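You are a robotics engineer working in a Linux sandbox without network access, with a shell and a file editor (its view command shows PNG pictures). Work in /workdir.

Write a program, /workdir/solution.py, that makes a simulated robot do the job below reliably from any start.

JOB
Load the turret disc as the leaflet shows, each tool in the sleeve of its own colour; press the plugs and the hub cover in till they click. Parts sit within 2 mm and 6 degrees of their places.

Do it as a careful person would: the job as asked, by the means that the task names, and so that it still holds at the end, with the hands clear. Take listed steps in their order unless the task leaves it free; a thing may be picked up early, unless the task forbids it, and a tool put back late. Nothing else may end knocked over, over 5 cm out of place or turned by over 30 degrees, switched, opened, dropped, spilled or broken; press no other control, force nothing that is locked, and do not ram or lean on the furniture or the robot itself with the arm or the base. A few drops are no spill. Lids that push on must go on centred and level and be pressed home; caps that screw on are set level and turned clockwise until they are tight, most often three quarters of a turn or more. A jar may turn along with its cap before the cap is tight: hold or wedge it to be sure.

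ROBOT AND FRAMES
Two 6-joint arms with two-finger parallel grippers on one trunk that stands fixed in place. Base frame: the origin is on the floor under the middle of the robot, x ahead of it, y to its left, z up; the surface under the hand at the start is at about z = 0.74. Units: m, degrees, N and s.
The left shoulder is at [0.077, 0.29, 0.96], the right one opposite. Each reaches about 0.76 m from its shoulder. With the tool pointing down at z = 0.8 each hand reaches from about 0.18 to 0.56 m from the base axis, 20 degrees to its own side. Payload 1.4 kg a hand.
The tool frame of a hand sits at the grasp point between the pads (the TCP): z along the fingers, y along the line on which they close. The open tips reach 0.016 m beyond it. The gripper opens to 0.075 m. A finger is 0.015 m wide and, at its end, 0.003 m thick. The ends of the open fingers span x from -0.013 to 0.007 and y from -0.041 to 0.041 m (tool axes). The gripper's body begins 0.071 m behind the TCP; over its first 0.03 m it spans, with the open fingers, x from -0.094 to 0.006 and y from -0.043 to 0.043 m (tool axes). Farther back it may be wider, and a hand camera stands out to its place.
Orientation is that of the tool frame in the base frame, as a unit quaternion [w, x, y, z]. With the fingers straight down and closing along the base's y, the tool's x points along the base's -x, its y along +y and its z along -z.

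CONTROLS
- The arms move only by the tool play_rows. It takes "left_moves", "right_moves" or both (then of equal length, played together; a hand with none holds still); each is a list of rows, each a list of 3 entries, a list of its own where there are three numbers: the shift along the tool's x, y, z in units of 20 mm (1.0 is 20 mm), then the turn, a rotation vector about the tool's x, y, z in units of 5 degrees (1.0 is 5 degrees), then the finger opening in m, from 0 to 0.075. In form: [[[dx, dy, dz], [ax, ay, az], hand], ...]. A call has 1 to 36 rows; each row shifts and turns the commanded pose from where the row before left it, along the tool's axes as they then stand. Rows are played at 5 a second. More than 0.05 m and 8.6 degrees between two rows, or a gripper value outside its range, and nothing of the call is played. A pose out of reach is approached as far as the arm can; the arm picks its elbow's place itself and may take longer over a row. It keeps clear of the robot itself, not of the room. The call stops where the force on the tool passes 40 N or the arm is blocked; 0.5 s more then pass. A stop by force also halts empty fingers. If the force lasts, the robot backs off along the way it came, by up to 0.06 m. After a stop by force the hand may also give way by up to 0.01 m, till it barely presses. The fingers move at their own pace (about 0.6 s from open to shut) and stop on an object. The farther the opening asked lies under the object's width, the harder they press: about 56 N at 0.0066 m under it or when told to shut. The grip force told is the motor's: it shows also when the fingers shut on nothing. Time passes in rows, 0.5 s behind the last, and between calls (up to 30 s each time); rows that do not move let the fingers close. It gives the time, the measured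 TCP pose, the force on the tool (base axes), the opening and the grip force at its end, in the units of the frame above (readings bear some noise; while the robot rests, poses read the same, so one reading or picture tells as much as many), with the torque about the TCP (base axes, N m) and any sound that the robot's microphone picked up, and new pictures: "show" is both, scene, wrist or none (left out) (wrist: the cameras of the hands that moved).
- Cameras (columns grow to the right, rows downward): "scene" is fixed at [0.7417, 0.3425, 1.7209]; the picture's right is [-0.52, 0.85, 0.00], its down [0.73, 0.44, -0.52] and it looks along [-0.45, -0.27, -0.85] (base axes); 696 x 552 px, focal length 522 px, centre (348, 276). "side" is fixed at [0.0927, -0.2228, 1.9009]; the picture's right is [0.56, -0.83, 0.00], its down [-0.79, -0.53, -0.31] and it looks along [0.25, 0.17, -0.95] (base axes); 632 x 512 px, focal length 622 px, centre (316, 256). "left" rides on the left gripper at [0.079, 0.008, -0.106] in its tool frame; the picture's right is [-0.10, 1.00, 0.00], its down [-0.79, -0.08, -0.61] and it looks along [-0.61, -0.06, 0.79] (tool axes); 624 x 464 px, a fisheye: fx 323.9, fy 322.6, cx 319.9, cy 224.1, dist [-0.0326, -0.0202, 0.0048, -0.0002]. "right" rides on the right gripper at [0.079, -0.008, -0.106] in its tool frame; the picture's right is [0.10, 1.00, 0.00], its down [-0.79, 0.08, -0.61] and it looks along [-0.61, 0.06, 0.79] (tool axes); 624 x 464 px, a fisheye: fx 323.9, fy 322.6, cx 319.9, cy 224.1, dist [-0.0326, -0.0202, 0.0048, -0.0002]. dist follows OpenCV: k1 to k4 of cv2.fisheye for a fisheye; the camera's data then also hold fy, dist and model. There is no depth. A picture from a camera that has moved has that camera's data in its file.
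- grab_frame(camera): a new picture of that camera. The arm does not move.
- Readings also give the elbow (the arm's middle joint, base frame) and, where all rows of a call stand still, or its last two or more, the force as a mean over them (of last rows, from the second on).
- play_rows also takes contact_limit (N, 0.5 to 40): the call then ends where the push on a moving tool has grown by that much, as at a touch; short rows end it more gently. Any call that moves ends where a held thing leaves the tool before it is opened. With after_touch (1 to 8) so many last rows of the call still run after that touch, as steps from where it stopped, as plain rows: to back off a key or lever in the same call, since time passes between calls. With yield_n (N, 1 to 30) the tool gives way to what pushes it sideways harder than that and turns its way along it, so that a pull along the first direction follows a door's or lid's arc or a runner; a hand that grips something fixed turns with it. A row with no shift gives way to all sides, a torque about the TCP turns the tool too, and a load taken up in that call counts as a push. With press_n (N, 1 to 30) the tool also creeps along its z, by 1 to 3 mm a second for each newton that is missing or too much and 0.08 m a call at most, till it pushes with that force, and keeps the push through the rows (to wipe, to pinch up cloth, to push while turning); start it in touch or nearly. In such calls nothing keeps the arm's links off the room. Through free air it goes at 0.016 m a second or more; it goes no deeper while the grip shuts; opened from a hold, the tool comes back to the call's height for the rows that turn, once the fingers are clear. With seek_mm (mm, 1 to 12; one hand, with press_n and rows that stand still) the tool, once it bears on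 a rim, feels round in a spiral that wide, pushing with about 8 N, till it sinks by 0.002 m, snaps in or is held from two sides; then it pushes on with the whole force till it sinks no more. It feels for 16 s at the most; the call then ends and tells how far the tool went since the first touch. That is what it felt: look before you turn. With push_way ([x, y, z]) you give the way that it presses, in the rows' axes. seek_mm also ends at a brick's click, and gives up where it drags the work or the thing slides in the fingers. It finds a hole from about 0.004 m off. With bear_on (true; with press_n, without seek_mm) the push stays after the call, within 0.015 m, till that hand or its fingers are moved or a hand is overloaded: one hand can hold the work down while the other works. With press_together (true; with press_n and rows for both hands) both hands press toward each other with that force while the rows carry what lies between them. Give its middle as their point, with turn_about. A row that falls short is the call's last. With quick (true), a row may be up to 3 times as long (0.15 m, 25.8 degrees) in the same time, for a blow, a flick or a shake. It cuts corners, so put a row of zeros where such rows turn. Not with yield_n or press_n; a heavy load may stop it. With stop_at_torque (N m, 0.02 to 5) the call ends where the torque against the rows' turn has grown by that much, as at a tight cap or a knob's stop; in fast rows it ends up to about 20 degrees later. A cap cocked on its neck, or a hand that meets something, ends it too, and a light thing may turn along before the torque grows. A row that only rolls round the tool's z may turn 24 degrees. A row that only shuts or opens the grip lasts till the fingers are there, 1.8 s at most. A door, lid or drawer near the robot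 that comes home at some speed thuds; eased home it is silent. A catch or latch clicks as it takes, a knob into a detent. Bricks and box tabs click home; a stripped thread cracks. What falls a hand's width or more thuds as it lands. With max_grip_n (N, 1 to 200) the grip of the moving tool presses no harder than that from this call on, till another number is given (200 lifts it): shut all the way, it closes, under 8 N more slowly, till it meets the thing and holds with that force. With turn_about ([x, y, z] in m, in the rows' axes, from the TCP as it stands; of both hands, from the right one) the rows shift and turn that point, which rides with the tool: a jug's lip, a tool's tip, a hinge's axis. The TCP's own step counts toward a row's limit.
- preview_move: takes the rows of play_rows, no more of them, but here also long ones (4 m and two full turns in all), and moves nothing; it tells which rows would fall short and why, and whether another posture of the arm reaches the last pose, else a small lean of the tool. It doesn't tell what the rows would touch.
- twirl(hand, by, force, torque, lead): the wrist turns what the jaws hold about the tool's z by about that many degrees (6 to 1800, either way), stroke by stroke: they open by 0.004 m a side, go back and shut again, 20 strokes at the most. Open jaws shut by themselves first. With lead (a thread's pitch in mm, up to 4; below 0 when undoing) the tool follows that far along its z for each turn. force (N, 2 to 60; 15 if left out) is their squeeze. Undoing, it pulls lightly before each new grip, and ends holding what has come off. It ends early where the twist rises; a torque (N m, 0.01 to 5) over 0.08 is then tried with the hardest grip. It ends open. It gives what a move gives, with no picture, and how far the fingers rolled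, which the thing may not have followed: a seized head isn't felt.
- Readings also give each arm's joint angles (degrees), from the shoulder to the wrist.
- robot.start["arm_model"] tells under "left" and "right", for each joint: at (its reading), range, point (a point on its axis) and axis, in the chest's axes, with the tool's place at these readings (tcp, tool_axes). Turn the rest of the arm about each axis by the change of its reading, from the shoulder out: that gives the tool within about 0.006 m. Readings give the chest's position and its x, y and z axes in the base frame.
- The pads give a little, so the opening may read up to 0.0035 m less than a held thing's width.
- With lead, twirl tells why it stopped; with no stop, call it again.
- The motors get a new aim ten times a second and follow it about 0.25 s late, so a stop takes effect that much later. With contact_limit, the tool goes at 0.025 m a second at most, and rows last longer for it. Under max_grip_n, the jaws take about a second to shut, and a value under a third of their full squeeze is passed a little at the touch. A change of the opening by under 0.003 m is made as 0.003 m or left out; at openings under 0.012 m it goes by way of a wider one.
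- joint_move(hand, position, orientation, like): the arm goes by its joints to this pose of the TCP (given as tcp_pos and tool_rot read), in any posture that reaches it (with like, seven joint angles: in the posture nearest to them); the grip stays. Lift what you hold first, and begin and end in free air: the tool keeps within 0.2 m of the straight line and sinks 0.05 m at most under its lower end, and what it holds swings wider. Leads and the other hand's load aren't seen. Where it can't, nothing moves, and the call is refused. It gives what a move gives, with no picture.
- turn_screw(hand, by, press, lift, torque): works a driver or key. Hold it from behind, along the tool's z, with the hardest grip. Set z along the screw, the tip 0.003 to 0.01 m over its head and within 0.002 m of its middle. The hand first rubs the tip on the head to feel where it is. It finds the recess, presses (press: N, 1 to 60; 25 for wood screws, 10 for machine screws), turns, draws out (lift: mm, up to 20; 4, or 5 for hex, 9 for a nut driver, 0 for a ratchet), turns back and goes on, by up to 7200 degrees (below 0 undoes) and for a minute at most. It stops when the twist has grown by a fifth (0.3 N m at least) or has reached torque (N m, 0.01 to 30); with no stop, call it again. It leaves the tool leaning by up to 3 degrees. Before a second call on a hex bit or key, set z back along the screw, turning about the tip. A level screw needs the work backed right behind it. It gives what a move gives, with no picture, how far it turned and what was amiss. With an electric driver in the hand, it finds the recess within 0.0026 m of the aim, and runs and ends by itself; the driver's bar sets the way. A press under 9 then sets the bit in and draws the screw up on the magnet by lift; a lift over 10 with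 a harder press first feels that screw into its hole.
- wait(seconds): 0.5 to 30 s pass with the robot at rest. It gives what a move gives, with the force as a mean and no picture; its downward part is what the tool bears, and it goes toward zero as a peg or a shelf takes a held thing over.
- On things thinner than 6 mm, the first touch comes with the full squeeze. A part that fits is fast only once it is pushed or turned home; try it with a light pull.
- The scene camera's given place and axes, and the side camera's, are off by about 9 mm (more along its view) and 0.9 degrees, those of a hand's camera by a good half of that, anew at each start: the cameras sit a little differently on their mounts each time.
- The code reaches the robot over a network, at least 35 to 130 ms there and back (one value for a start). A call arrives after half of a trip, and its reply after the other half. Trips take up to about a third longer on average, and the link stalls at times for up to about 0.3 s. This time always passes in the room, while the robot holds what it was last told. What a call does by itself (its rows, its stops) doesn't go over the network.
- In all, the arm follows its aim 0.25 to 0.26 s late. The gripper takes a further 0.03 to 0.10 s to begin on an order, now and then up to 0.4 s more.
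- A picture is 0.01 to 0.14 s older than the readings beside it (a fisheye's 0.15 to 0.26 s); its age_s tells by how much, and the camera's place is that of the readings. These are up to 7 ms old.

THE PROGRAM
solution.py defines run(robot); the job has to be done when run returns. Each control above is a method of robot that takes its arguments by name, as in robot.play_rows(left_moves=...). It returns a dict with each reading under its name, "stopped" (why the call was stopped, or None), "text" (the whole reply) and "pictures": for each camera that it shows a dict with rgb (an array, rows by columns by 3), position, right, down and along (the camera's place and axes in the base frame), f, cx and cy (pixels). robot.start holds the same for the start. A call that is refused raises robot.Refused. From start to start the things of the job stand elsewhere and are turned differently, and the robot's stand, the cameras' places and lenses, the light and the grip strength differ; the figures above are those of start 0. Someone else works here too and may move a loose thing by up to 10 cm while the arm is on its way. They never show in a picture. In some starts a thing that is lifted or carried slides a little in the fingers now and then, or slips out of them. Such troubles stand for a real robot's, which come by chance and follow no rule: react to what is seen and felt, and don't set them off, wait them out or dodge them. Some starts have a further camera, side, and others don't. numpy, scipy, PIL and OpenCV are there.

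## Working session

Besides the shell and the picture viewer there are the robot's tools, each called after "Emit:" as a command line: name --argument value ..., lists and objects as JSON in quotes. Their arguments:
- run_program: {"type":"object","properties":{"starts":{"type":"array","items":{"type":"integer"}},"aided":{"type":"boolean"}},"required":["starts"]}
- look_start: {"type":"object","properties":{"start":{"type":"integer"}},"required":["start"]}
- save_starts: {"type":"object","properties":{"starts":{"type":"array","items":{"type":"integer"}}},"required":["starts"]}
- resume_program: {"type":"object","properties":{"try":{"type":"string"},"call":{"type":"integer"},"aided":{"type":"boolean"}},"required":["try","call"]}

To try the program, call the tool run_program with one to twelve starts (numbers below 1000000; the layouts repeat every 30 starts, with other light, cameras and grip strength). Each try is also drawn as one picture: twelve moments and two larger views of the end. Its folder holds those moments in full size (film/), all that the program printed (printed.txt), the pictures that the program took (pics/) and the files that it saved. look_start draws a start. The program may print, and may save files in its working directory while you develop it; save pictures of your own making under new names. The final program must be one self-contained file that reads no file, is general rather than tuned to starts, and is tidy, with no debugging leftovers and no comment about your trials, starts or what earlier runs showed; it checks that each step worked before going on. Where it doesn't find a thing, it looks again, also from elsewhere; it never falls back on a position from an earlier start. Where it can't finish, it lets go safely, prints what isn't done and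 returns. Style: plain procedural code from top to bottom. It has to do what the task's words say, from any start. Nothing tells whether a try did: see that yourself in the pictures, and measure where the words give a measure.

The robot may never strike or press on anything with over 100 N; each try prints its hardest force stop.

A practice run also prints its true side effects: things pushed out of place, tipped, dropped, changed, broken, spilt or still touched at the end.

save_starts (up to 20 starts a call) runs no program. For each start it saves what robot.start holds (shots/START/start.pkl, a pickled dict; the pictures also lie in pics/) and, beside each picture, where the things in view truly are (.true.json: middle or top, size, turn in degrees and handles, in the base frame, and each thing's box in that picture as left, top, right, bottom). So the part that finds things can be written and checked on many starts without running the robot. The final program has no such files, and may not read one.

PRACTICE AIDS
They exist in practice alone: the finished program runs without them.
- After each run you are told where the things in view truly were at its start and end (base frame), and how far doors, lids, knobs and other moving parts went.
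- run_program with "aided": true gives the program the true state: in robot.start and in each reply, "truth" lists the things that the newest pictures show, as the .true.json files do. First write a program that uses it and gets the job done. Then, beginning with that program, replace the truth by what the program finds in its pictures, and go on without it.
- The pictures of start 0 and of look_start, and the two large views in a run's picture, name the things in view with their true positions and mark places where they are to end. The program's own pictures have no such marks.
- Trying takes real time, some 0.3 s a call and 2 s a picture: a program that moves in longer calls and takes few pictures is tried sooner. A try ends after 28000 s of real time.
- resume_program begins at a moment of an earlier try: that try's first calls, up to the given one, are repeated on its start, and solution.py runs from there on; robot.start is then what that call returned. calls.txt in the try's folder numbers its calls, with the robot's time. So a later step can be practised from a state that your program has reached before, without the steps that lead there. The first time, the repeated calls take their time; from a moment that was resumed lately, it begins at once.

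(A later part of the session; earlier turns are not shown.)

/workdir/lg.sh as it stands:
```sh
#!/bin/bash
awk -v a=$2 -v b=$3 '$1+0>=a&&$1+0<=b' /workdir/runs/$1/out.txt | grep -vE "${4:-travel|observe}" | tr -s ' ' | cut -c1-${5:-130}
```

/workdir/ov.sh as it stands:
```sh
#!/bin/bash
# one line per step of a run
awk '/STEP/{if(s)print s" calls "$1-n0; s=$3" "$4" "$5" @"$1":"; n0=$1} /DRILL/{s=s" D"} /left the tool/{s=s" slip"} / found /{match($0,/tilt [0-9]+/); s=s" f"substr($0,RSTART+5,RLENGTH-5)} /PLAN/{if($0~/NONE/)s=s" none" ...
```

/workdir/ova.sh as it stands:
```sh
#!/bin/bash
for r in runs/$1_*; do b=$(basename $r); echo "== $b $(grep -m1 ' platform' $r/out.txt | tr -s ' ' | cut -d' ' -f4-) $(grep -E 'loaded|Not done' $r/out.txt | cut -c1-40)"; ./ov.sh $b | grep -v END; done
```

Emit:
run_program --starts '[142,143,144,145,146,147,148,149,150,151,152,153]'

```text
start 142: the program ran to its end; ended at 962 s after 532 calls; force stops 0; side effects: none; picture: runs/036_start142/film.png
truly, at the start (base frame, m): tool holder middle [0.293, 0.286, 0.775], turned 80.0 degrees; red reducing sleeve middle [0.445, -0.254, 0.758], turned -30.0 degrees; spotting drill middle [0.55, -0.345, 0.786], turned -89.0 degrees; tool holder middle [0.463, 0.557, 0.775], turned 23.0 degrees; blue reducing sleeve middle [0.574, -0.008, 0.758], turned 81.0 degrees; twist drill middle [0.547, -0.183, 0.798], turned -89.0 degrees; tool holder middle [0.359, 0.301, 0.775], turned 91.0 degrees; green reducing sleeve middle [0.437, -0.16, 0.758], turned 141.0 degrees; reamer middle [0.549, -0.291, 0.794], turned -89.0 degrees; tool holder middle [0.269, 0.387, 0.775], turned 173.0 degrees; white reducing sleeve middle [0.372, -0.281, 0.758], turned -167.0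 degrees; countersink middle [0.237, 0.14, 0.782], turned 139.0 degrees; tool holder middle [0.609, 0.471, 0.775], turned 94.0 degrees; orange reducing sleeve middle [0.313, -0.306, 0.758], turned -104.0 degrees; bar stop middle [0.271, -0.035, 0.778], turned -110.0 degrees; blanking plug middle [0.318, 0.216, 0.753], turned -145.0 degrees
truly, at the end (base frame, m): tool holder middle [0.43, 0.185, 0.799], turned 90.0 degrees; red reducing sleeve middle [0.345, 0.1, 0.826], turned 29.0 degrees; spotting drill middle [0.345, 0.101, 0.849], turned -28.0 degrees; tool holder middle [0.515, 0.1, 0.799], turned 0.0 degrees; blue reducing sleeve middle [0.37, 0.04, 0.826], turned 79.0 degrees; twist drill middle [0.37, 0.039, 0.86], turned -60.0 degrees; tool holder middle [0.49, 0.04, 0.799], turned -44.0 degrees; green reducing sleeve middle [0.49, 0.04, 0.826], turned 168.0 degrees; reamer middle [0.49, 0.04, 0.856], turned -45.0 degrees; tool holder middle [0.37, 0.04, 0.799], turned -135.0 degrees; white reducing sleeve middle [0.515, 0.1, 0.826], turned -93.0 degrees; countersink middle [0.515, 0.101, 0.848], turned -117.0 degrees; tool holder middle [0.345, 0.1, 0.799], turned 180.0 degrees; orange reducing sleeve middle [0.43, 0.185, 0.826], turned -14.0 degrees; bar stop middle [0.43, 0.185, 0.844], turned -66.0 degrees; blanking plug middle [0.43, 0.015, 0.802], turned -145.0 degrees

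start 143: the program ran to its end; ended at 955 s after 533 calls; force stops 0; side effects: none; picture: runs/036_start143/film.png
truly, at the start (base frame, m): tool holder middle [0.422, 0.484, 0.775], turned -172.0 degrees; red reducing sleeve middle [0.306, -0.15, 0.758], turned -161.0 degrees; spotting drill middle [0.49, -0.408, 0.786], turned -90.0 degrees; tool holder middle [0.331, 0.247, 0.775], turned 74.0 degrees; blue reducing sleeve middle [0.544, -0.456, 0.758], turned 68.0 degrees; twist drill middle [0.49, -0.246, 0.798], turned -90.0 degrees; tool holder middle [0.249, 0.237, 0.775], turned 135.0 degrees; green reducing sleeve middle [0.429, -0.14, 0.758], turned 108.0 degrees; reamer middle [0.49, -0.354, 0.794], turned -90.0 degrees; tool holder middle [0.563, 0.489, 0.775], turned -142.0 degrees; white reducing sleeve middle [0.298, -0.347, 0.758], turned 103.0 degrees; countersink middle [0.321, -0.421, 0.782], turned 130.0 degrees; tool holder middle [0.311, 0.38, 0.775], turned 93.0 degrees; orange reducing sleeve middle [0.538, -0.284, 0.758], turned -138.0 degrees; bar stop middle [0.535, -0.079, 0.778], turned -161.0 degrees; blanking plug middle [0.292, -0.065, 0.753], turned 77.0 degrees
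truly, at the end (base frame, m): tool holder middle [0.37, -0.06, 0.799], turned -135.0 degrees; red reducing sleeve middle [0.345, 0.0, 0.826], turned -146.0 degrees; spotting drill middle [0.345, 0.0, 0.849], turned -32.0 degrees; tool holder middle [0.49, -0.06, 0.799], turned -45.0 degrees; blue reducing sleeve middle [0.37, -0.06, 0.826], turned 112.0 degrees; twist drill middle [0.369, -0.06, 0.86], turned -61.0 degrees; tool holder middle [0.43, 0.085, 0.799], turned 90.0 degrees; green reducing sleeve middle [0.49, -0.06, 0.826], turned -40.0 degrees; reamer middle [0.49, -0.06, 0.856], turned -45.0 degrees; tool holder middle [0.345, 0.0, 0.799], turned -179.0 degrees; white reducing sleeve middle [0.515, 0.0, 0.826], turned 176.0 degrees; countersink middle [0.515, 0.0, 0.848], turned -171.0 degrees; tool holder middle [0.515, 0.0, 0.799], turned 0.0 degrees; orange reducing sleeve middle [0.43, 0.085, 0.826], turned -79.0 degrees; bar stop middle [0.43, 0.085, 0.844], turned -70.0 degrees; blanking plug middle [0.43, -0.085, 0.802], turned -58.0 degrees

start 144: the program ran to its end; ended at 969 s after 547 calls; force stops 0; side effects: none; picture: runs/036_start144/film.png
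truly, at the start (base frame, m): tool holder middle [0.334, 0.367, 0.775], turned 96.0 degrees; red reducing sleeve middle [0.595, -0.252, 0.758], turned 106.0 degrees; spotting drill middle [0.545, -0.347, 0.786], turned -95.0 degrees; tool holder middle [0.405, 0.296, 0.775], turned 120.0 degrees; blue reducing sleeve middle [0.415, -0.287, 0.758], turned 42.0 degrees; twist drill middle [0.558, -0.185, 0.798], turned -95.0 degrees; tool holder middle [0.546, 0.316, 0.781], turned -180.0 degrees; green reducing sleeve middle [0.619, 0.152, 0.758], turned 120.0 degrees; reamer middle [0.55, -0.293, 0.794], turned -95.0 degrees; tool holder middle [0.331, 0.49, 0.775], turned -118.0 degrees; white reducing sleeve middle [0.4, -0.214, 0.758], turned 149.0 degrees; countersink middle [0.361, -0.127, 0.782], turned 143.0 degrees; tool holder middle [0.531, 0.593, 0.775], turned -167.0 degrees; orange reducing sleeve middle [0.339, -0.195, 0.758], turned 82.0 degrees; bar stop middle [0.642, -0.014, 0.778], turned -139.0 degrees; blanking plug middle [0.724, 0.413, 0.753], turned -16.0 degrees
truly, at the end (base frame, m): tool holder middle [0.565, 0.1, 0.799], turned 0.0 degrees; red reducing sleeve middle [0.395, 0.1, 0.826], turned 136.0 degrees; spotting drill middle [0.395, 0.1, 0.849], turned -44.0 degrees; tool holder middle [0.48, 0.185, 0.799], turned 90.0 degrees; blue reducing sleeve middle [0.42, 0.04, 0.826], turned 88.0 degrees; twist drill middle [0.42, 0.04, 0.86], turned -60.0 degrees; tool holder middle [0.54, 0.04, 0.799], turned -45.0 degrees; green reducing sleeve middle [0.54, 0.04, 0.826], turned 77.0 degrees; reamer middle [0.54, 0.04, 0.856], turned -60.0 degrees; tool holder middle [0.42, 0.04, 0.799], turned -136.0 degrees; white reducing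 sleeve middle [0.565, 0.101, 0.826], turned 168.0 degrees; countersink middle [0.565, 0.101, 0.848], turned 171.0 degrees; tool holder middle [0.395, 0.1, 0.799], turned 180.0 degrees; orange reducing sleeve middle [0.48, 0.185, 0.826], turned 132.0 degrees; bar stop middle [0.48, 0.185, 0.844], turned -93.0 degrees; blanking plug middle [0.42, 0.16, 0.802], turned -88.0 degrees

start 145: the program ran to its end; ended at 1078 s after 576 calls; force stops 0; side effects: none; picture: runs/036_start145/film.png
truly, at the start (base frame, m): tool holder middle [0.571, 0.152, 0.775], turned -15.0 degrees; red reducing sleeve middle [0.451, -0.53, 0.758], turned 42.0 degrees; spotting drill middle [0.497, -0.465, 0.786], turned -90.0 degrees; tool holder middle [0.623, 0.249, 0.775], turned 40.0 degrees; blue reducing sleeve middle [0.541, -0.168, 0.758], turned 53.0 degrees; twist drill middle [0.496, -0.303, 0.798], turned -90.0 degrees; tool holder middle [0.332, 0.215, 0.775], turned -58.0 degrees; green reducing sleeve middle [0.558, -0.434, 0.758], turned -179.0 degrees; reamer middle [0.497, -0.411, 0.794], turned -90.0 degrees; tool holder middle [0.311, 0.37, 0.775], turned -68.0 degrees; white reducing sleeve middle [0.351, -0.468, 0.758], turned -123.0 degrees; countersink middle [0.281, -0.377, 0.782], turned 38.0 degrees; tool holder middle [0.423, 0.422, 0.775], turned 52.0 degrees; orange reducing sleeve middle [0.259, -0.271, 0.758], turned 78.0 degrees; bar stop middle [0.35, -0.294, 0.778], turned -106.0 degrees; blanking plug middle [0.281, -0.006, 0.753], turned -174.0 degrees
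truly, at the end (base frame, m): tool holder middle [0.43, 0.035, 0.799], turned 90.0 degrees; red reducing sleeve middle [0.345, -0.05, 0.826], turned 118.0 degrees; spotting drill middle [0.345, -0.05, 0.849], turned -32.0 degrees; tool holder middle [0.345, -0.05, 0.799], turned 180.0 degrees; blue reducing sleeve middle [0.37, -0.11, 0.826], turned 111.0 degrees; twist drill middle [0.37, -0.11, 0.86], turned -61.0 degrees; tool holder middle [0.515, -0.05, 0.799], turned 0.0 degrees; green reducing sleeve middle [0.49, -0.11, 0.826], turned -135.0 degrees; reamer middle [0.49, -0.11, 0.856], turned -45.0 degrees; tool holder middle [0.37, -0.11, 0.799], turned -135.0 degrees; white reducing sleeve middle [0.515, -0.05, 0.826], turned -68.0 degrees; countersink middle [0.515, -0.05, 0.848], turned 82.0 degrees; tool holder middle [0.49, -0.11, 0.799], turned -45.0 degrees; orange reducing sleeve middle [0.43, 0.035, 0.826], turned 61.0 degrees; bar stop middle [0.43, 0.035, 0.844], turned -65.0 degrees; blanking plug middle [0.43, -0.135, 0.802], turned 36.0 degrees

start 146: the program ran to its end; ended at 1195 s after 616 calls; force stops 1, the hardest at 40 N; side effects: none; picture: runs/036_start146/film.png
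truly, at the start (base frame, m): tool holder middle [0.413, 0.528, 0.775], turned 11.0 degrees; red reducing sleeve middle [0.619, -0.185, 0.758], turned -1.0 degrees; spotting drill middle [0.54, -0.358, 0.786], turned -90.0 degrees; tool holder middle [0.354, 0.199, 0.775], turned 13.0 degrees; blue reducing sleeve middle [0.451, -0.442, 0.758], turned 14.0 degrees; twist drill middle [0.54, -0.196, 0.798], turned -90.0 degrees; tool holder middle [0.546, 0.266, 0.781], turned -180.0 degrees; green reducing sleeve middle [0.517, -0.095, 0.758], turned 166.0 degrees; reamer middle [0.54, -0.304, 0.794], turned -90.0 degrees; tool holder middle [0.736, 0.445, 0.775], turned -142.0 degrees; white reducing sleeve middle [0.606, -0.41, 0.758], turned -39.0 degrees; countersink middle [0.311, -0.005, 0.782], turned 60.0 degrees; tool holder middle [0.325, 0.352, 0.775], turned 72.0 degrees; orange reducing sleeve middle [0.53, -0.412, 0.758], turned 132.0 degrees; bar stop middle [0.643, -0.25, 0.778], turned -132.0 degrees; blanking plug middle [0.641, 0.307, 0.753], turned 142.0 degrees
truly, at the end (base frame, m): tool holder middle [0.395, 0.05, 0.799], turned 180.0 degrees; red reducing sleeve middle [0.395, 0.05, 0.826], turned 30.0 degrees; spotting drill middle [0.395, 0.05, 0.849], turned -45.0 degrees; tool holder middle [0.565, 0.05, 0.799], turned 0.0 degrees; blue reducing sleeve middle [0.42, -0.01, 0.826], turned 74.0 degrees; twist drill middle [0.42, -0.01, 0.86], turned -60.0 degrees; tool holder middle [0.42, -0.01, 0.799], turned -135.0 degrees; green reducing sleeve middle [0.54, -0.01, 0.826], turned 105.0 degrees; reamer middle [0.54, -0.01, 0.856], turned -60.0 degrees; tool holder middle [0.48, 0.135, 0.799], turned 90.0 degrees; white reducing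 sleeve middle [0.565, 0.05, 0.826], turned 5.0 degrees; countersink middle [0.565, 0.05, 0.848], turned 75.0 degrees; tool holder middle [0.54, -0.01, 0.799], turned -45.0 degrees; orange reducing sleeve middle [0.48, 0.135, 0.826], turned -55.0 degrees; bar stop middle [0.48, 0.136, 0.844], turned -86.0 degrees; blanking plug middle [0.48, -0.035, 0.802], turned 114.0 degrees

start 147: the program ran to its end; ended at 907 s after 504 calls; force stops 0; side effects: none; picture: runs/036_start147/film.png
truly, at the start (base frame, m): tool holder middle [0.301, 0.433, 0.775], turned 118.0 degrees; red reducing sleeve middle [0.257, -0.24, 0.758], turned 46.0 degrees; spotting drill middle [0.467, -0.358, 0.786], turned -90.0 degrees; tool holder middle [0.533, 0.505, 0.775], turned -2.0 degrees; blue reducing sleeve middle [0.509, -0.385, 0.758], turned 50.0 degrees; twist drill middle [0.466, -0.196, 0.798], turned -90.0 degrees; tool holder middle [0.346, 0.233, 0.775], turned 128.0 degrees; green reducing sleeve middle [0.329, 0.156, 0.758], turned 59.0 degrees; reamer middle [0.466, -0.304, 0.794], turned -90.0 degrees; tool holder middle [0.64, 0.346, 0.775], turned 121.0 degrees; white reducing sleeve middle [0.254, -0.084, 0.758], turned 98.0 degrees; countersink middle [0.303, -0.307, 0.782], turned -24.0 degrees; tool holder middle [0.424, 0.34, 0.781], turned 180.0 degrees; orange reducing sleeve middle [0.585, -0.074, 0.758], turned 37.0 degrees; bar stop middle [0.32, -0.183, 0.778], turned -169.0 degrees; blanking plug middle [0.251, 0.134, 0.753], turned -118.0 degrees
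truly, at the end (base frame, m): tool holder middle [0.49, -0.01, 0.799], turned -45.0 degrees; red reducing sleeve middle [0.345, 0.05, 0.826], turned 77.0 degrees; spotting drill middle [0.345, 0.05, 0.849], turned -29.0 degrees; tool holder middle [0.515, 0.05, 0.799], turned 0.0 degrees; blue reducing sleeve middle [0.37, -0.01, 0.826], turned 111.0 degrees; twist drill middle [0.37, -0.01, 0.86], turned -60.0 degrees; tool holder middle [0.43, 0.135, 0.799], turned 90.0 degrees; green reducing sleeve middle [0.49, -0.01, 0.826], turned 76.0 degrees; reamer middle [0.49, -0.01, 0.856], turned -54.0 degrees; tool holder middle [0.345, 0.05, 0.799], turned -180.0 degrees; white reducing sleeve middle [0.515, 0.05, 0.826], turned 129.0 degrees; countersink middle [0.515, 0.05, 0.848], turned 52.0 degrees; tool holder middle [0.37, -0.01, 0.799], turned -135.0 degrees; orange reducing sleeve middle [0.43, 0.135, 0.826], turned 68.0 degrees; bar stop middle [0.43, 0.135, 0.844], turned -140.0 degrees; blanking plug middle [0.43, -0.035, 0.802], turned -144.0 degrees

start 148: the program ran to its end; ended at 1026 s after 555 calls; force stops 0; side effects: none; picture: runs/036_start148/film.png
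truly, at the start (base frame, m): tool holder middle [0.254, 0.34, 0.775], turned 148.0 degrees; red reducing sleeve middle [0.521, -0.136, 0.758], turned -44.0 degrees; spotting drill middle [0.433, -0.386, 0.786], turned -93.0 degrees; tool holder middle [0.567, 0.065, 0.775], turned -44.0 degrees; blue reducing sleeve middle [0.238, -0.233, 0.758], turned 173.0 degrees; twist drill middle [0.442, -0.224, 0.798], turned -93.0 degrees; tool holder middle [0.663, 0.295, 0.775], turned -34.0 degrees; green reducing sleeve middle [0.541, -0.463, 0.758], turned -48.0 degrees; reamer middle [0.436, -0.332, 0.794], turned -93.0 degrees; tool holder middle [0.344, 0.402, 0.775], turned 65.0 degrees; white reducing sleeve middle [0.544, -0.212, 0.758], turned 111.0 degrees; countersink middle [0.235, 0.045, 0.782], turned 51.0 degrees; tool holder middle [0.448, 0.464, 0.775], turned 158.0 degrees; orange reducing sleeve middle [0.572, -0.303, 0.758], turned 60.0 degrees; bar stop middle [0.296, -0.126, 0.778], turned 77.0 degrees; blanking plug middle [0.255, 0.248, 0.753], turned 69.0 degrees
truly, at the end (base frame, m): tool holder middle [0.37, -0.06, 0.799], turned -135.0 degrees; red reducing sleeve middle [0.345, 0.0, 0.826], turned 32.0 degrees; spotting drill middle [0.345, 0.0, 0.849], turned -30.0 degrees; tool holder middle [0.49, -0.06, 0.799], turned -45.0 degrees; blue reducing sleeve middle [0.37, -0.06, 0.826], turned -171.0 degrees; twist drill middle [0.369, -0.06, 0.86], turned -75.0 degrees; tool holder middle [0.345, 0.0, 0.799], turned -180.0 degrees; green reducing sleeve middle [0.49, -0.06, 0.826], turned -2.0 degrees; reamer middle [0.49, -0.06, 0.856], turned -60.0 degrees; tool holder middle [0.515, 0.0, 0.799], turned 0.0 degrees; white reducing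 sleeve middle [0.515, 0.0, 0.826], turned 111.0 degrees; countersink middle [0.515, 0.0, 0.848], turned 97.0 degrees; tool holder middle [0.43, 0.085, 0.799], turned 88.0 degrees; orange reducing sleeve middle [0.43, 0.085, 0.826], turned 122.0 degrees; bar stop middle [0.43, 0.085, 0.844], turned 107.0 degrees; blanking plug middle [0.37, 0.06, 0.802], turned 55.0 degrees

start 149: the program ran to its end; ended at 894 s after 488 calls; force stops 0; side effects: none; picture: runs/036_start149/film.png
truly, at the start (base frame, m): tool holder middle [0.375, 0.466, 0.775], turned -34.0 degrees; red reducing sleeve middle [0.524, -0.132, 0.758], turned -140.0 degrees; spotting drill middle [0.49, -0.408, 0.786], turned -90.0 degrees; tool holder middle [0.294, 0.153, 0.775], turned 27.0 degrees; blue reducing sleeve middle [0.287, -0.305, 0.758], turned 63.0 degrees; twist drill middle [0.49, -0.246, 0.798], turned -90.0 degrees; tool holder middle [0.496, 0.216, 0.781], turned 180.0 degrees; green reducing sleeve middle [0.546, -0.397, 0.758], turned 111.0 degrees; reamer middle [0.49, -0.354, 0.794], turned -90.0 degrees; tool holder middle [0.424, 0.364, 0.781], turned 180.0 degrees; white reducing sleeve middle [0.351, -0.345, 0.758], turned 75.0 degrees; countersink middle [0.464, -0.144, 0.782], turned -44.0 degrees; tool holder middle [0.318, 0.223, 0.775], turned -4.0 degrees; orange reducing sleeve middle [0.533, -0.204, 0.758], turned 3.0 degrees; bar stop middle [0.35, -0.455, 0.778], turned -83.0 degrees; blanking plug middle [0.591, 0.126, 0.753], turned -117.0 degrees
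truly, at the end (base frame, m): tool holder middle [0.515, 0.0, 0.799], turned 0.0 degrees; red reducing sleeve middle [0.345, 0.0, 0.826], turned -80.0 degrees; spotting drill middle [0.345, 0.0, 0.849], turned -31.0 degrees; tool holder middle [0.49, -0.06, 0.799], turned -45.0 degrees; blue reducing sleeve middle [0.37, -0.06, 0.826], turned 107.0 degrees; twist drill middle [0.37, -0.06, 0.86], turned -59.0 degrees; tool holder middle [0.37, -0.06, 0.799], turned -135.0 degrees; green reducing sleeve middle [0.49, -0.06, 0.826], turned 154.0 degrees; reamer middle [0.49, -0.06, 0.856], turned -60.0 degrees; tool holder middle [0.43, 0.085, 0.799], turned 90.0 degrees; white reducing sleeve middle [0.515, 0.0, 0.826], turned 135.0 degrees; countersink middle [0.515, 0.0, 0.848], turned -74.0 degrees; tool holder middle [0.345, 0.0, 0.799], turned 180.0 degrees; orange reducing sleeve middle [0.43, 0.085, 0.826], turned 33.0 degrees; bar stop middle [0.43, 0.084, 0.844], turned -8.0 degrees; blanking plug middle [0.43, -0.085, 0.802], turned -146.0 degrees

start 150: the program ran to its end; ended at 1108 s after 598 calls; force stops 2, the hardest at 45 N; side effects: none; picture: runs/036_start150/film.png
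truly, at the start (base frame, m): tool holder middle [0.206, 0.378, 0.775], turned 22.0 degrees; red reducing sleeve middle [0.309, -0.335, 0.758], turned 127.0 degrees; spotting drill middle [0.44, -0.458, 0.786], turned -90.0 degrees; tool holder middle [0.303, 0.087, 0.775], turned -164.0 degrees; blue reducing sleeve middle [0.501, -0.256, 0.758], turned -49.0 degrees; twist drill middle [0.44, -0.296, 0.798], turned -90.0 degrees; tool holder middle [0.222, 0.148, 0.775], turned 26.0 degrees; green reducing sleeve middle [0.443, -0.5, 0.758], turned -2.0 degrees; reamer middle [0.44, -0.404, 0.794], turned -90.0 degrees; tool holder middle [0.239, 0.28, 0.775], turned -114.0 degrees; white reducing sleeve middle [0.214, -0.251, 0.758], turned -145.0 degrees; countersink middle [0.529, -0.086, 0.782], turned -177.0 degrees; tool holder middle [0.525, 0.226, 0.775], turned 104.0 degrees; orange reducing sleeve middle [0.322, -0.452, 0.758], turned 24.0 degrees; bar stop middle [0.416, -0.183, 0.778], turned 165.0 degrees; blanking plug middle [0.208, -0.139, 0.753], turned 153.0 degrees
truly, at the end (base frame, m): tool holder middle [0.295, -0.05, 0.799], turned 180.0 degrees; red reducing sleeve middle [0.295, -0.05, 0.826], turned -172.0 degrees; spotting drill middle [0.295, -0.05, 0.849], turned -15.0 degrees; tool holder middle [0.32, -0.11, 0.799], turned -135.0 degrees; blue reducing sleeve middle [0.32, -0.11, 0.826], turned -22.0 degrees; twist drill middle [0.32, -0.11, 0.86], turned -60.0 degrees; tool holder middle [0.465, -0.05, 0.799], turned 0.0 degrees; green reducing sleeve middle [0.44, -0.111, 0.826], turned 104.0 degrees; reamer middle [0.44, -0.111, 0.856], turned -45.0 degrees; tool holder middle [0.38, 0.035, 0.799], turned 89.0 degrees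; white reducing sleeve middle [0.465, -0.05, 0.826], turned -26.0 degrees; countersink middle [0.465, -0.05, 0.848], turned -163.0 degrees; tool holder middle [0.44, -0.11, 0.799], turned -45.0 degrees; orange reducing sleeve middle [0.38, 0.035, 0.826], turned 102.0 degrees; bar stop middle [0.38, 0.035, 0.844], turned 120.0 degrees; blanking plug middle [0.38, -0.135, 0.802], turned -131.0 degrees

start 151: the program ran to its end; ended at 1079 s after 579 calls; force stops 0; side effects: none; picture: runs/036_start151/film.png
truly, at the start (base frame, m): tool holder middle [0.261, 0.221, 0.775], turned 17.0 degrees; red reducing sleeve middle [0.359, -0.254, 0.758], turned 81.0 degrees; spotting drill middle [0.49, -0.358, 0.786], turned -90.0 degrees; tool holder middle [0.248, 0.14, 0.775], turned 77.0 degrees; blue reducing sleeve middle [0.559, -0.352, 0.758], turned 109.0 degrees; twist drill middle [0.49, -0.196, 0.798], turned -90.0 degrees; tool holder middle [0.431, 0.51, 0.775], turned -86.0 degrees; green reducing sleeve middle [0.325, 0.165, 0.758], turned -165.0 degrees; reamer middle [0.49, -0.304, 0.794], turned -90.0 degrees; tool holder middle [0.66, 0.362, 0.775], turned -8.0 degrees; white reducing sleeve middle [0.585, 0.002, 0.758], turned 133.0 degrees; countersink middle [0.521, 0.153, 0.782], turned 103.0 degrees; tool holder middle [0.576, 0.242, 0.775], turned 24.0 degrees; orange reducing sleeve middle [0.381, -0.314, 0.758], turned 94.0 degrees; bar stop middle [0.385, -0.483, 0.778], turned 77.0 degrees; blanking plug middle [0.345, 0.466, 0.753], turned -125.0 degrees
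truly, at the end (base frame, m): tool holder middle [0.515, 0.05, 0.799], turned -1.0 degrees; red reducing sleeve middle [0.345, 0.05, 0.826], turned 110.0 degrees; spotting drill middle [0.345, 0.05, 0.849], turned -29.0 degrees; tool holder middle [0.49, -0.01, 0.799], turned -45.0 degrees; blue reducing sleeve middle [0.37, -0.01, 0.826], turned 169.0 degrees; twist drill middle [0.37, -0.01, 0.86], turned -60.0 degrees; tool holder middle [0.37, -0.01, 0.799], turned -135.0 degrees; green reducing sleeve middle [0.49, -0.01, 0.826], turned -151.0 degrees; reamer middle [0.49, -0.01, 0.856], turned -60.0 degrees; tool holder middle [0.345, 0.05, 0.799], turned 180.0 degrees; white reducing sleeve middle [0.515, 0.05, 0.826], turned 118.0 degrees; countersink middle [0.515, 0.05, 0.848], turned 28.0 degrees; tool holder middle [0.43, 0.135, 0.799], turned 90.0 degrees; orange reducing sleeve middle [0.43, 0.135, 0.826], turned 139.0 degrees; bar stop middle [0.43, 0.135, 0.844], turned 154.0 degrees; blanking plug middle [0.49, 0.11, 0.802], turned 170.0 degrees

start 152: the program ran to its end; ended at 1352 s after 653 calls; force stops 1, the hardest at 40 N; side effects: none; picture: runs/036_start152/film.png
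truly, at the start (base frame, m): tool holder middle [0.266, 0.206, 0.775], turned 137.0 degrees; red reducing sleeve middle [0.323, -0.292, 0.758], turned -100.0 degrees; spotting drill middle [0.49, -0.458, 0.786], turned -90.0 degrees; tool holder middle [0.526, 0.385, 0.775], turned 64.0 degrees; blue reducing sleeve middle [0.258, -0.284, 0.758], turned 35.0 degrees; twist drill middle [0.49, -0.296, 0.798], turned -90.0 degrees; tool holder middle [0.505, 0.12, 0.781], turned 176.0 degrees; green reducing sleeve middle [0.373, -0.219, 0.758], turned 10.0 degrees; reamer middle [0.49, -0.404, 0.794], turned -90.0 degrees; tool holder middle [0.347, 0.217, 0.775], turned -19.0 degrees; white reducing sleeve middle [0.416, -0.542, 0.758], turned 113.0 degrees; countersink middle [0.544, -0.119, 0.782], turned -149.0 degrees; tool holder middle [0.349, 0.131, 0.775], turned -119.0 degrees; orange reducing sleeve middle [0.568, -0.4, 0.758], turned -159.0 degrees; bar stop middle [0.567, -0.312, 0.778], turned -114.0 degrees; blanking plug middle [0.261, 0.318, 0.753], turned 0.0 degrees
truly, at the end (base frame, m): tool holder middle [0.345, -0.05, 0.799], turned -180.0 degrees; red reducing sleeve middle [0.345, -0.05, 0.826], turned -57.0 degrees; spotting drill middle [0.345, -0.05, 0.849], turned -13.0 degrees; tool holder middle [0.43, 0.035, 0.799], turned 90.0 degrees; blue reducing sleeve middle [0.37, -0.11, 0.826], turned 64.0 degrees; twist drill middle [0.37, -0.11, 0.86], turned -60.0 degrees; tool holder middle [0.37, -0.11, 0.799], turned -135.0 degrees; green reducing sleeve middle [0.49, -0.11, 0.826], turned 21.0 degrees; reamer middle [0.49, -0.11, 0.856], turned -159.0 degrees; tool holder middle [0.49, -0.11, 0.799], turned -45.0 degrees;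 white reducing sleeve middle [0.515, -0.05, 0.826], turned 172.0 degrees; countersink middle [0.515, -0.05, 0.848], turned -75.0 degrees; tool holder middle [0.515, -0.05, 0.799], turned 0.0 degrees; orange reducing sleeve middle [0.43, 0.035, 0.826], turned -99.0 degrees; bar stop middle [0.43, 0.035, 0.844], turned -69.0 degrees; blanking plug middle [0.43, -0.135, 0.802], turned -89.0 degrees

start 153: the program ran to its end; ended at 963 s after 524 calls; force stops 0; side effects: none; picture: runs/036_start153/film.png
truly, at the start (base frame, m): tool holder middle [0.55, 0.428, 0.775], turned -134.0 degrees; red reducing sleeve middle [0.48, -0.404, 0.77], turned 168.0 degrees; spotting drill middle [0.54, -0.458, 0.786], turned -90.0 degrees; tool holder middle [0.394, 0.135, 0.775], turned -57.0 degrees; blue reducing sleeve middle [0.318, -0.178, 0.758], turned 26.0 degrees; twist drill middle [0.54, -0.296, 0.798], turned -90.0 degrees; tool holder middle [0.684, 0.208, 0.775], turned -60.0 degrees; green reducing sleeve middle [0.601, -0.298, 0.758], turned -32.0 degrees; reamer middle [0.54, -0.404, 0.794], turned -90.0 degrees; tool holder middle [0.461, 0.408, 0.775], turned 51.0 degrees; white reducing sleeve middle [0.301, -0.337, 0.758], turned -165.0 degrees; countersink middle [0.645, -0.015, 0.782], turned 66.0 degrees; tool holder middle [0.385, 0.394, 0.775], turned 110.0 degrees; orange reducing sleeve middle [0.607, -0.138, 0.758], turned 49.0 degrees; bar stop middle [0.379, -0.373, 0.778], turned 11.0 degrees; blanking plug middle [0.313, 0.332, 0.753], turned 9.0 degrees
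truly, at the end (base frame, m): tool holder middle [0.42, -0.11, 0.799], turned -135.0 degrees; red reducing sleeve middle [0.395, -0.05, 0.826], turned -162.0 degrees; spotting drill middle [0.395, -0.05, 0.849], turned -43.0 degrees; tool holder middle [0.565, -0.05, 0.799], turned 0.0 degrees; blue reducing sleeve middle [0.42, -0.11, 0.826], turned 29.0 degrees; twist drill middle [0.42, -0.11, 0.86], turned -61.0 degrees; tool holder middle [0.395, -0.05, 0.799], turned 180.0 degrees; green reducing sleeve middle [0.54, -0.11, 0.826], turned -30.0 degrees; reamer middle [0.54, -0.11, 0.856], turned -60.0 degrees; tool holder middle [0.54, -0.11, 0.799], turned -45.0 degrees; white reducing sleeve middle [0.565, -0.05, 0.826], turned -89.0 degrees; countersink middle [0.565, -0.05, 0.848], turned 83.0 degrees; tool holder middle [0.48, 0.035, 0.799], turned 91.0 degrees; orange reducing sleeve middle [0.48, 0.035, 0.826], turned 20.0 degrees; bar stop middle [0.48, 0.035, 0.844], turned 72.0 degrees; blanking plug middle [0.42, 0.01, 0.802], turned -50.0 degrees
```

```bash
cd /workdir && ./ova.sh 036; export OMP_NUM_THREADS=1 OPENBLAS_NUM_THREADS=1; python st.py '036_*'; grep -h "force on the tool" runs/036_*/out.txt | cut -c1-140; grep -c "^ *[0-9]* *! " runs/036_*/out.txt | tr '\n' ' '
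```

```text
== 036_start142 (35.2 -0.7) 0.57 The turret disc is loaded.
== 036_start143 (-2.4 -4.3) 0.45 The turret disc is loaded.
== 036_start144 (-10.5 -1.8) 0.49 The turret disc is loaded.
== 036_start145 (9.4 -0.8) 0.40 The turret disc is loaded.
2 plug 2 @72: P P calls 36
8 holder 0 @278: S slip f90 c f90 S P calls 75
== 036_start146 (1.0 -1.7) 0.37 The turret disc is loaded.
2 plug 2 @62: P P calls 40
4 holder 4 @138: P f89 c f90 P calls 39
6 holder 1 @224: P STOP calls 28
8 holder 0 @297: none shove f90 c f90 S P calls 64
== 036_start147 (-6.5 -0.1) 0.49 The turret disc is loaded.
== 036_start148 (-4.3 -5.5) 0.45 The turret disc is loaded.
0 cover None @22: early P calls 48
== 036_start149 (33.7 -4.1) 0.61 The turret disc is loaded.
== 036_start150 (4.0 0.3) 0.57 The turret disc is loaded.
0 cover None @22: early P calls 52
3 plug 7 @124: P STOP STOP f0 P calls 87
== 036_start151 (-5.0 1.8) 0.45 The turret disc is loaded.
1 plug 5 @44: P f0 P f0 P calls 97
== 036_start152 (-15.0 0.4) 0.42 The turret disc is loaded.
16 green tool @436: P slip ? f90 c f90 none shove f90 c f90 P STOP f4 f90 f0 c f0 c f90 c f0 P calls 166
== 036_start153 (-4.0 1.5) 0.51 The turret disc is loaded.
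press 142 22,30,30,30 | 143 22,22,30,22 | 144 14,30,30,22 | 145 22,10,10,30 | 146 22,14,30,14 | 147 14,30,22,14 | 148 14,30,22,22 | 149 22,22,22,30 | 150 14,30,14,30 | 151 22,22,22,14 | 152 22,14,22,30 | 153 22,30,22,22
cover 12 [(1, 12)]
plug 36 [(1, 30), (2, 2), (3, 4)]
holder 60 [(1, 59), (2, 1)]
white sleeve 12 [(1, 11), (2, 1)]
green sleeve 12 [(1, 11), (2, 1)]
blue sleeve 12 [(1, 12)]
orange sleeve 12 [(1, 11), (2, 1)]
red sleeve 12 [(1, 11), (2, 1)]
white tool 12 [(1, 11), (2, 1)]
orange tool 12 [(1, 12)]
green tool 12 [(1, 11), (3, 1)]
red tool 12 [(1, 12)]
blue tool 12 [(1, 12)]
slips {'holder': 1, 'green tool': 1}
[]
cover          max|off| [0.8 0.6 0.8 1.1 1.3 0. ] min share 0.78 col 0.54
plug           max|off| [1.2 1.5 0.9 1.7 1.7 0. ] min share 0.76 col 0.68
holder         max|off| [1.1 0.7 1.3 0.7 1.4 0.7] min share 0.67 col 0.44
white sleeve   max|off| [0.4 0.3 0.3 0.6 0.6 0. ] min share 0.60 col 0.62
green sleeve   max|off| [0.5 0.3 1.  0.5 0.4 0. ] min share 0.71 col 0.82
blue sleeve    max|off| [0.4 0.4 0.5 0.4 0.6 0. ] min share 0.76 col 0.87
orange sleeve  max|off| [0.2 0.3 0.6 0.3 0.3 0. ] min share 0.69 col 0.78
red sleeve     max|off| [0.7 0.4 1.  0.2 0.5 0. ] min share 0.75 col 0.85
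white tool     max|off| [0.6 0.6 2.1 0.3 0.5 0. ] min share 0.46 col 0.12
orange tool    max|off| [0.5 0.2 0.8 0.3 0.5 0. ] min share 0.71 col 0.47
green tool     max|off| [0.5 0.5 1.3 0.3 0.7 0. ] min share 0.63 col -0.01
red tool       max|off| [0.2 0.2 0.9 0.2 0.3 0. ] min share 0.60 col 0.05
blue tool      max|off| [0.3 0.8 1.1 0.4 0.3 0. ] min share 0.62 col 0.42
 247     ! stopped in row 5 (left hand): the force on the tool passed its limit at 40 N (the readings are from after the stop); the commande
 151     ! stopped in row 4 (left hand): the force on the tool passed its limit at 42 N (the readings are from after the stop); the commande
 167     ! stopped in row 4 (left hand): the force on the tool passed its limit at 45 N (the readings are from after the stop); the commande
 547     ! stopped in row 3 (right hand): the force on the tool passed its limit at 40 N (the readings are from after the stop); the command
runs/036_start142/out.txt:4 runs/036_start143/out.txt:4 runs/036_start144/out.txt:4 runs/036_start145/out.txt:5 runs/036_start146/out.txt:5 runs/036_start147/out.txt:4 runs/036_start148/out.txt:4 runs/036_start149/out.txt:4 runs/036_start150/out.txt:6 runs/036_start151/out.txt:8 runs/036_start152/out.txt:9 runs/036_start153/out.txt:4 
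```

```bash
cd /workdir && ./lg.sh 036_start150 124 190 'travel|observe|confirm|grip' 125 | cut -c1-125; echo; ./lg.sh 036_start151 44 141 'travel|observe|confirm|grip' 110
```

```text
 124 seated? (0.6 -0.3 -0.9) [0.3 0.0 -0.0] 0.83 0.89
 124 STEP 3 plug 7 sim 268 real 379 cpu 42
 128 PLAN plug 7 left c1.1 lean2 j456 -25,-3,-100>-36,-1,-1 gap8 at (542.3 128.7 739.9)
 134 down (0.7 -1.0 5.1)
 136 shut (-0.8 0.1 -0.8) width 20.7
 145 dip (-0.1 -0.4 4.0) (1.1 -1.6 -2.5)
 146 push (-0.4 -0.5 -11.0)
 147 press 14 (-0.3 -0.2 -0.1) False
 148 press 22 (-0.4 -0.3 -0.8) False
 149 press 30 (-2.1 1.5 -2.8) False
 150 press 38 (-3.4 3.2 -7.0) False
 151 ! stopped in row 4 (left hand): the force on the tool passed its limit at 42 N (the readings are from after the stop); t
 152 press 46 (-0.6 -0.9 3.5) False
 161 dip (-1.3 -0.0 4.2) (0.2 -1.7 -2.4)
 162 push (-0.2 -0.9 -10.8)
 163 press 14 (0.0 -0.5 -0.5) False
 164 press 22 (-0.0 -0.1 -0.9) False
 165 press 30 (-1.6 2.1 -2.9) False
 166 press 38 (-2.7 3.4 -6.9) False
 167 ! stopped in row 4 (left hand): the force on the tool passed its limit at 45 N (the readings are from after the stop); t
 168 press 46 (-0.3 -1.2 3.7) False
 178 LOST plug
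 185 found plug (292.2 199.8 740.1) tilt 0 rating 1.74 share 0.84 
 185 missing []
 188 PLAN plug 7 left c0.3 lean2 j456 -63,-1,2>-36,-1,-1 gap8 at (292.2 199.8 740.1)

 44 seated? (0.6 0.4 -0.5) [-0.9 1.0 -0.0] 0.81 0.59
 44 STEP 1 plug 5 sim 124 real 283 cpu 40
 48 PLAN plug 5 left c0.6 lean8 j456 -66,0,1>-36,-1,-3 gap8 at (340.9 469.1 740.0)
 53 down (3.0 1.2 5.2)
 55 shut (0.0 -0.7 -0.6) width 20.7
 64 dip (-0.5 -0.4 3.7) (0.2 -0.4 -2.8)
 65 push (-0.6 -0.1 -12.0)
 66 press 14 (-0.7 0.2 -2.0) False
 67 press 22 (-1.0 1.0 -3.3) False
 68 press 30 (-4.7 2.5 -9.5) False
 69 ! stopped in row 4 (left hand): the arm was blocked; the commanded pose is now the measured one stops so f
 70 press 38 (-0.2 -0.6 1.4) False
 71 ! stopped in row 14 (left hand): the arm was blocked; the commanded pose is now the measured one stops so 
 72 press 46 (-0.5 -0.9 0.7) False
 81 dip (0.6 1.0 4.2) (0.8 0.4 -8.0)
 82 press 14 (0.3 1.6 -1.7) False
 83 press 22 (-0.4 2.3 -3.3) False
 84 press 30 (-3.1 3.5 -7.5) False
 85 ! stopped in row 4 (left hand): the arm was blocked; the commanded pose is now the measured one stops so f
 86 press 38 (0.5 0.1 1.5) False
 87 ! stopped in row 14 (left hand): the arm was blocked; the commanded pose is now the measured one stops so 
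 88 press 46 (0.3 -0.0 0.6) False
 99 LOST plug
 106 found plug (311.7 -101.2 740.1) tilt 0 rating 1.74 share 0.84 
 106 missing []
 109 PLAN plug 5 left c0.6 lean8 j456 -72,0,3>-36,-1,-3 gap8 at (322.5 362.9 740.0)
 111 LOST plug
 118 found plug (245.1 314.0 740.0) tilt 0 rating 1.70 share 0.84 
 118 missing []
 121 PLAN plug 5 left c0.7 lean8 j456 -42,-1,0>-36,-1,-3 gap8 at (311.7 -101.2 740.1)
 125 down (-0.8 -0.7 2.7)
 127 shut (-0.1 -0.4 0.4) width 20.7
 136 dip (0.6 0.2 3.7) (0.7 -0.2 -8.2)
 137 press 14 (0.2 1.3 -1.5) False
 138 ! None heard: snap | stops so far: 4
 138 press 22 (0.5 1.5 -3.5) True
 141 seated? (0.4 -0.7 -0.8) [1.4 0.2 -0.0] 0.83 0.87
 141 STEP 2 plug 2 sim 315 real 453 cpu 50
```

```bash
cd /workdir && cat t69.py; ./lg.sh 036_start150 190 211 'travel|observe|confirm' 110; ./lg.sh 036_start150 136 162 'travel|observe|confirm|press|!' 110;  python t69.py 036_start150 146 152 left; python t69.py 036_start150 203 208 left;  python t69.py 036_start151 65 72 left;  python t69.py 036_start151 136 138 left
```

```text
"""prints readings of calls a..b: run a b hand"""
import pickle,sys,numpy as np
from rb import extra
f=open('runs/%s/log.pkl'%sys.argv[1],'rb'); n=-1; h=sys.argv[4]
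while n<int(sys.argv[3]):
    k,kw,r=pickle.load(f); n+=1
    if n>=int(sys.argv[2]) and h+'_force' in r: print(n,k[:4],len(kw.get(h+'_moves',[])),r[h+'_tcp_pos'],r[h+'_force'],r[h+'_width'],list(r['pictures']),r['stopped'] or '',[l[:80] for l in r['text'].split('\n') if 'heard' in l])
 192 down (-0.0 -1.0 1.6)
 195 shut (0.3 -0.0 -0.8) width 20.7
 198 grip (0.7 0.1 -0.5) [-0.0 1.7 0.0] 1.06 
 200 grip (-0.2 0.0 0.3) [-0.2 2.7 0.0] 1.07 
 204 dip (-0.0 0.0 7.1) (0.8 -1.1 -2.3)
 205 push (0.5 0.1 -10.8)
 206 press 14 (1.1 0.5 -0.1) False
 207 press 22 (0.7 0.8 -1.0) False
 208 ! None heard: snap | stops so far: 2, the hardest at 45 N
 208 press 30 (-0.2 1.7 -3.4) True
 211 seated? (0.8 -0.2 -0.5) [0.0 0.5 0.0] 0.84 0.87
 211 STEP 4 holder 4 sim 424 real 523 cpu 49
 136 shut (-0.8 0.1 -0.8) width 20.7
 139 grip (-1.6 -0.2 -0.1) [0.1 0.6 0.0] 1.07 
 141 grip (-2.0 -0.1 0.0) [-0.1 3.3 0.0] 1.06 
 145 dip (-0.1 -0.4 4.0) (1.1 -1.6 -2.5)
 146 push (-0.4 -0.5 -11.0)
 155 grip (-1.1 -0.0 -1.1) [0.1 1.3 0.0] 1.07 
 157 grip (-2.1 -0.2 0.2) [-0.0 3.4 0.0] 1.06 
 161 dip (-1.3 -0.0 4.2) (0.2 -1.7 -2.4)
 162 push (-0.2 -0.9 -10.8)
146 play 4 [0.3202, 0.0147, 0.8222] [1.7, -0.2, 6.5] 0.0207 []  []
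147 play 4 [0.3201, 0.0152, 0.821] [0.6, -0.7, 13.0] 0.0207 []  []
148 play 4 [0.3199, 0.015, 0.8203] [0.1, 1.0, 19.9] 0.0207 []  []
149 play 4 [0.3184, 0.0166, 0.8184] [2.2, -0.6, 27.7] 0.0207 []  []
150 play 4 [0.3171, 0.0181, 0.8142] [0.4, -0.6, 34.2] 0.0207 []  []
151 play 4 [0.3199, 0.0148, 0.8245] [0.3, -0.4, 3.5] 0.0207 [] stopped in row 4 (left hand): the force on the tool passed its limit at 42 N (the readings are from after the stop); the commanded pose is now the measured one []
152 join 0 [0.3209, 0.0147, 0.824] [1.2, -0.9, -0.4] 0.0207 []  []
203 play 3 [0.3228, 0.0155, 0.8405] [-1.8, 1.7, -1.9] 0.0207 []  []
204 play 5 [0.3237, 0.0143, 0.8312] [-1.0, 1.2, 1.9] 0.0207 []  []
205 play 4 [0.3229, 0.0148, 0.8227] [-1.6, 1.0, 6.0] 0.0207 []  []
206 play 4 [0.3231, 0.0149, 0.8214] [-4.5, 2.8, 13.9] 0.0207 []  []
207 play 4 [0.3223, 0.0147, 0.8205] [-0.2, -0.5, 20.7] 0.0207 []  []
208 play 4 [0.3214, 0.0153, 0.8182] [-0.8, 0.4, 27.4] 0.0207 []  ['heard: snap']
65 play 5 [0.4857, 0.1109, 0.8215] [2.5, -1.6, 6.1] 0.0207 []  []
66 play 4 [0.4847, 0.1098, 0.8194] [-4.1, 2.4, 12.0] 0.0207 []  []
67 play 5 [0.4847, 0.1109, 0.8181] [1.3, -1.1, 20.1] 0.0209 []  []
68 play 5 [0.4812, 0.1116, 0.8119] [-2.4, 0.7, 27.3] 0.0209 []  []
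69 play 4 [0.4851, 0.1088, 0.8228] [-0.7, 0.3, 2.0] 0.0209 [] stopped in row 4 (left hand): the arm was blocked; the commanded pose is now the measured one []
70 join 0 [0.4856, 0.1092, 0.8233] [4.5, -2.3, 0.1] 0.0209 []  []
71 play 15 [0.4855, 0.11, 0.8221] [-4.0, 0.9, 2.1] 0.0209 [] stopped in row 14 (left hand): the arm was blocked; the commanded pose is now the measured one []
72 join 0 [0.4859, 0.1095, 0.823] [-1.7, 0.2, -0.1] 0.0209 []  []
136 play 5 [0.4874, 0.1082, 0.8245] [-1.1, -0.3, 1.2] 0.0205 []  []
137 play 6 [0.4871, 0.1098, 0.8192] [-4.9, 2.2, 13.3] 0.0205 []  []
138 play 5 [0.4873, 0.1096, 0.8172] [1.6, -1.2, 19.9] 0.0211 []  ['heard: snap']
```

```bash
cd /workdir && X='travel|observe|confirm|grip'; ./lg.sh 036_start146 63 80 "$X" 110; ./lg.sh 036_start145 73 86 "$X" 110; echo; ./lg.sh 036_start146 139 156 'travel|observe' 110; ./lg.sh 036_start146 225 252 'travel|observe|confirm' 120; ./lg.sh 036_start146 298 325 "$X" 120
```

```text
 64 PLAN plug 2 left c4.9 lean26 j456 -49,0,0>-54,-3,-6 gap8 at (645.4 301.9 740.0)
 69 down (0.5 1.2 3.7)
 73 shut (0.2 -1.2 -1.3) width 33.3
 76 PLAN plug 2 left c5.2 lean26 j456 -46,-5,-14>-53,-2,-6 gap8 at (645.8 302.1 740.0)
 76 PLAN plug 2 right c1.0 lean2 j456 -52,1,78>-35,0,6 gap8 at (290.5 -13.5 740.1)
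 79 down (-0.8 -2.7 1.9)
 83 shut (0.5 0.7 -0.6) width 31.7
 86 PLAN plug 2 right c1.5 lean-4 j456 -51,-3,76>-28,2,-33 gap8 at (289.9 -13.1 740.1)

 140 PLAN holder 4 left c4.0 lean32 j456 -83,-12,-21>-55,14,25 gap8 at (418.5 525.6 740.1)
 142 confirm holder (0.0 -0.0 -0.0) 0.46 0.73
 144 confirm holder (-1.4 1.6 -0.0) -0.39 0.15
 144 LOST holder
 150 found holder (530.5 543.4 765.5) tilt 89 rating 1.19 share 0.76 
 150 closely (497.3 532.2 765.9) holder
 154 found holder (530.8 543.9 765.2) tilt 90 rating 1.34 share 0.75 
 154 missing []
 156 PLAN holder 4 left c3.9 lean26 j456 -82,15,32>-42,12,25 gap8 at (356.8 196.0 740.4)
 228 PLAN holder 1 left c1.2 lean8 j456 -25,-7,-83>-30,0,-4 gap8 at (550.3 262.2 746.2)
 232 down (0.2 -0.5 2.9)
 236 shut (0.1 -0.3 1.0) width 43.7
 239 grip (-0.6 0.2 0.2) [0.1 -0.2 -0.4] 0.97 
 241 grip (-0.5 0.2 -0.1) [-0.2 0.1 -0.0] 0.95 
 245 dip (-0.2 0.2 4.0) (1.0 -1.1 -7.7)
 246 slide (1.9 -1.9 13.6)
 247 ! stopped in row 5 (left hand): the force on the tool passed its limit at 40 N (the readings are from after the sto
 249 slide (1.0 -2.9 -0.8)
 252 seated? (0.2 0.2 0.4) [-0.7 -0.1 -0.1] 0.80 0.66
 252 STEP 7 holder 6 sim 529 real 727 cpu 121
 299 SHOVE left c51.7 way-120 lean6 j3-6 -34,-34,-1,77 tip(19.5 33.8 -14.2) at (485.8 528.3 765.2)
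 306 down (0.1 -0.7 2.2)
 309 shoved (-7.9 -18.7 4.6)
 310 shoved (-8.6 -19.2 4.1)
 310 LOST holder
 316 found holder (533.9 521.6 762.1) tilt 90 rating 1.20 share 0.75 
 316 closely (502.4 506.2 762.1) holder
 320 found holder (534.0 521.6 762.1) tilt 90 rating 1.35 share 0.76 
 320 missing []
 322 PLAN holder 0 left c12.7 lean-46 j456 -109,2,0>-29,-33,42 gap8 at (534.0 521.6 762.1) STAGED (340.0 280.0)
```

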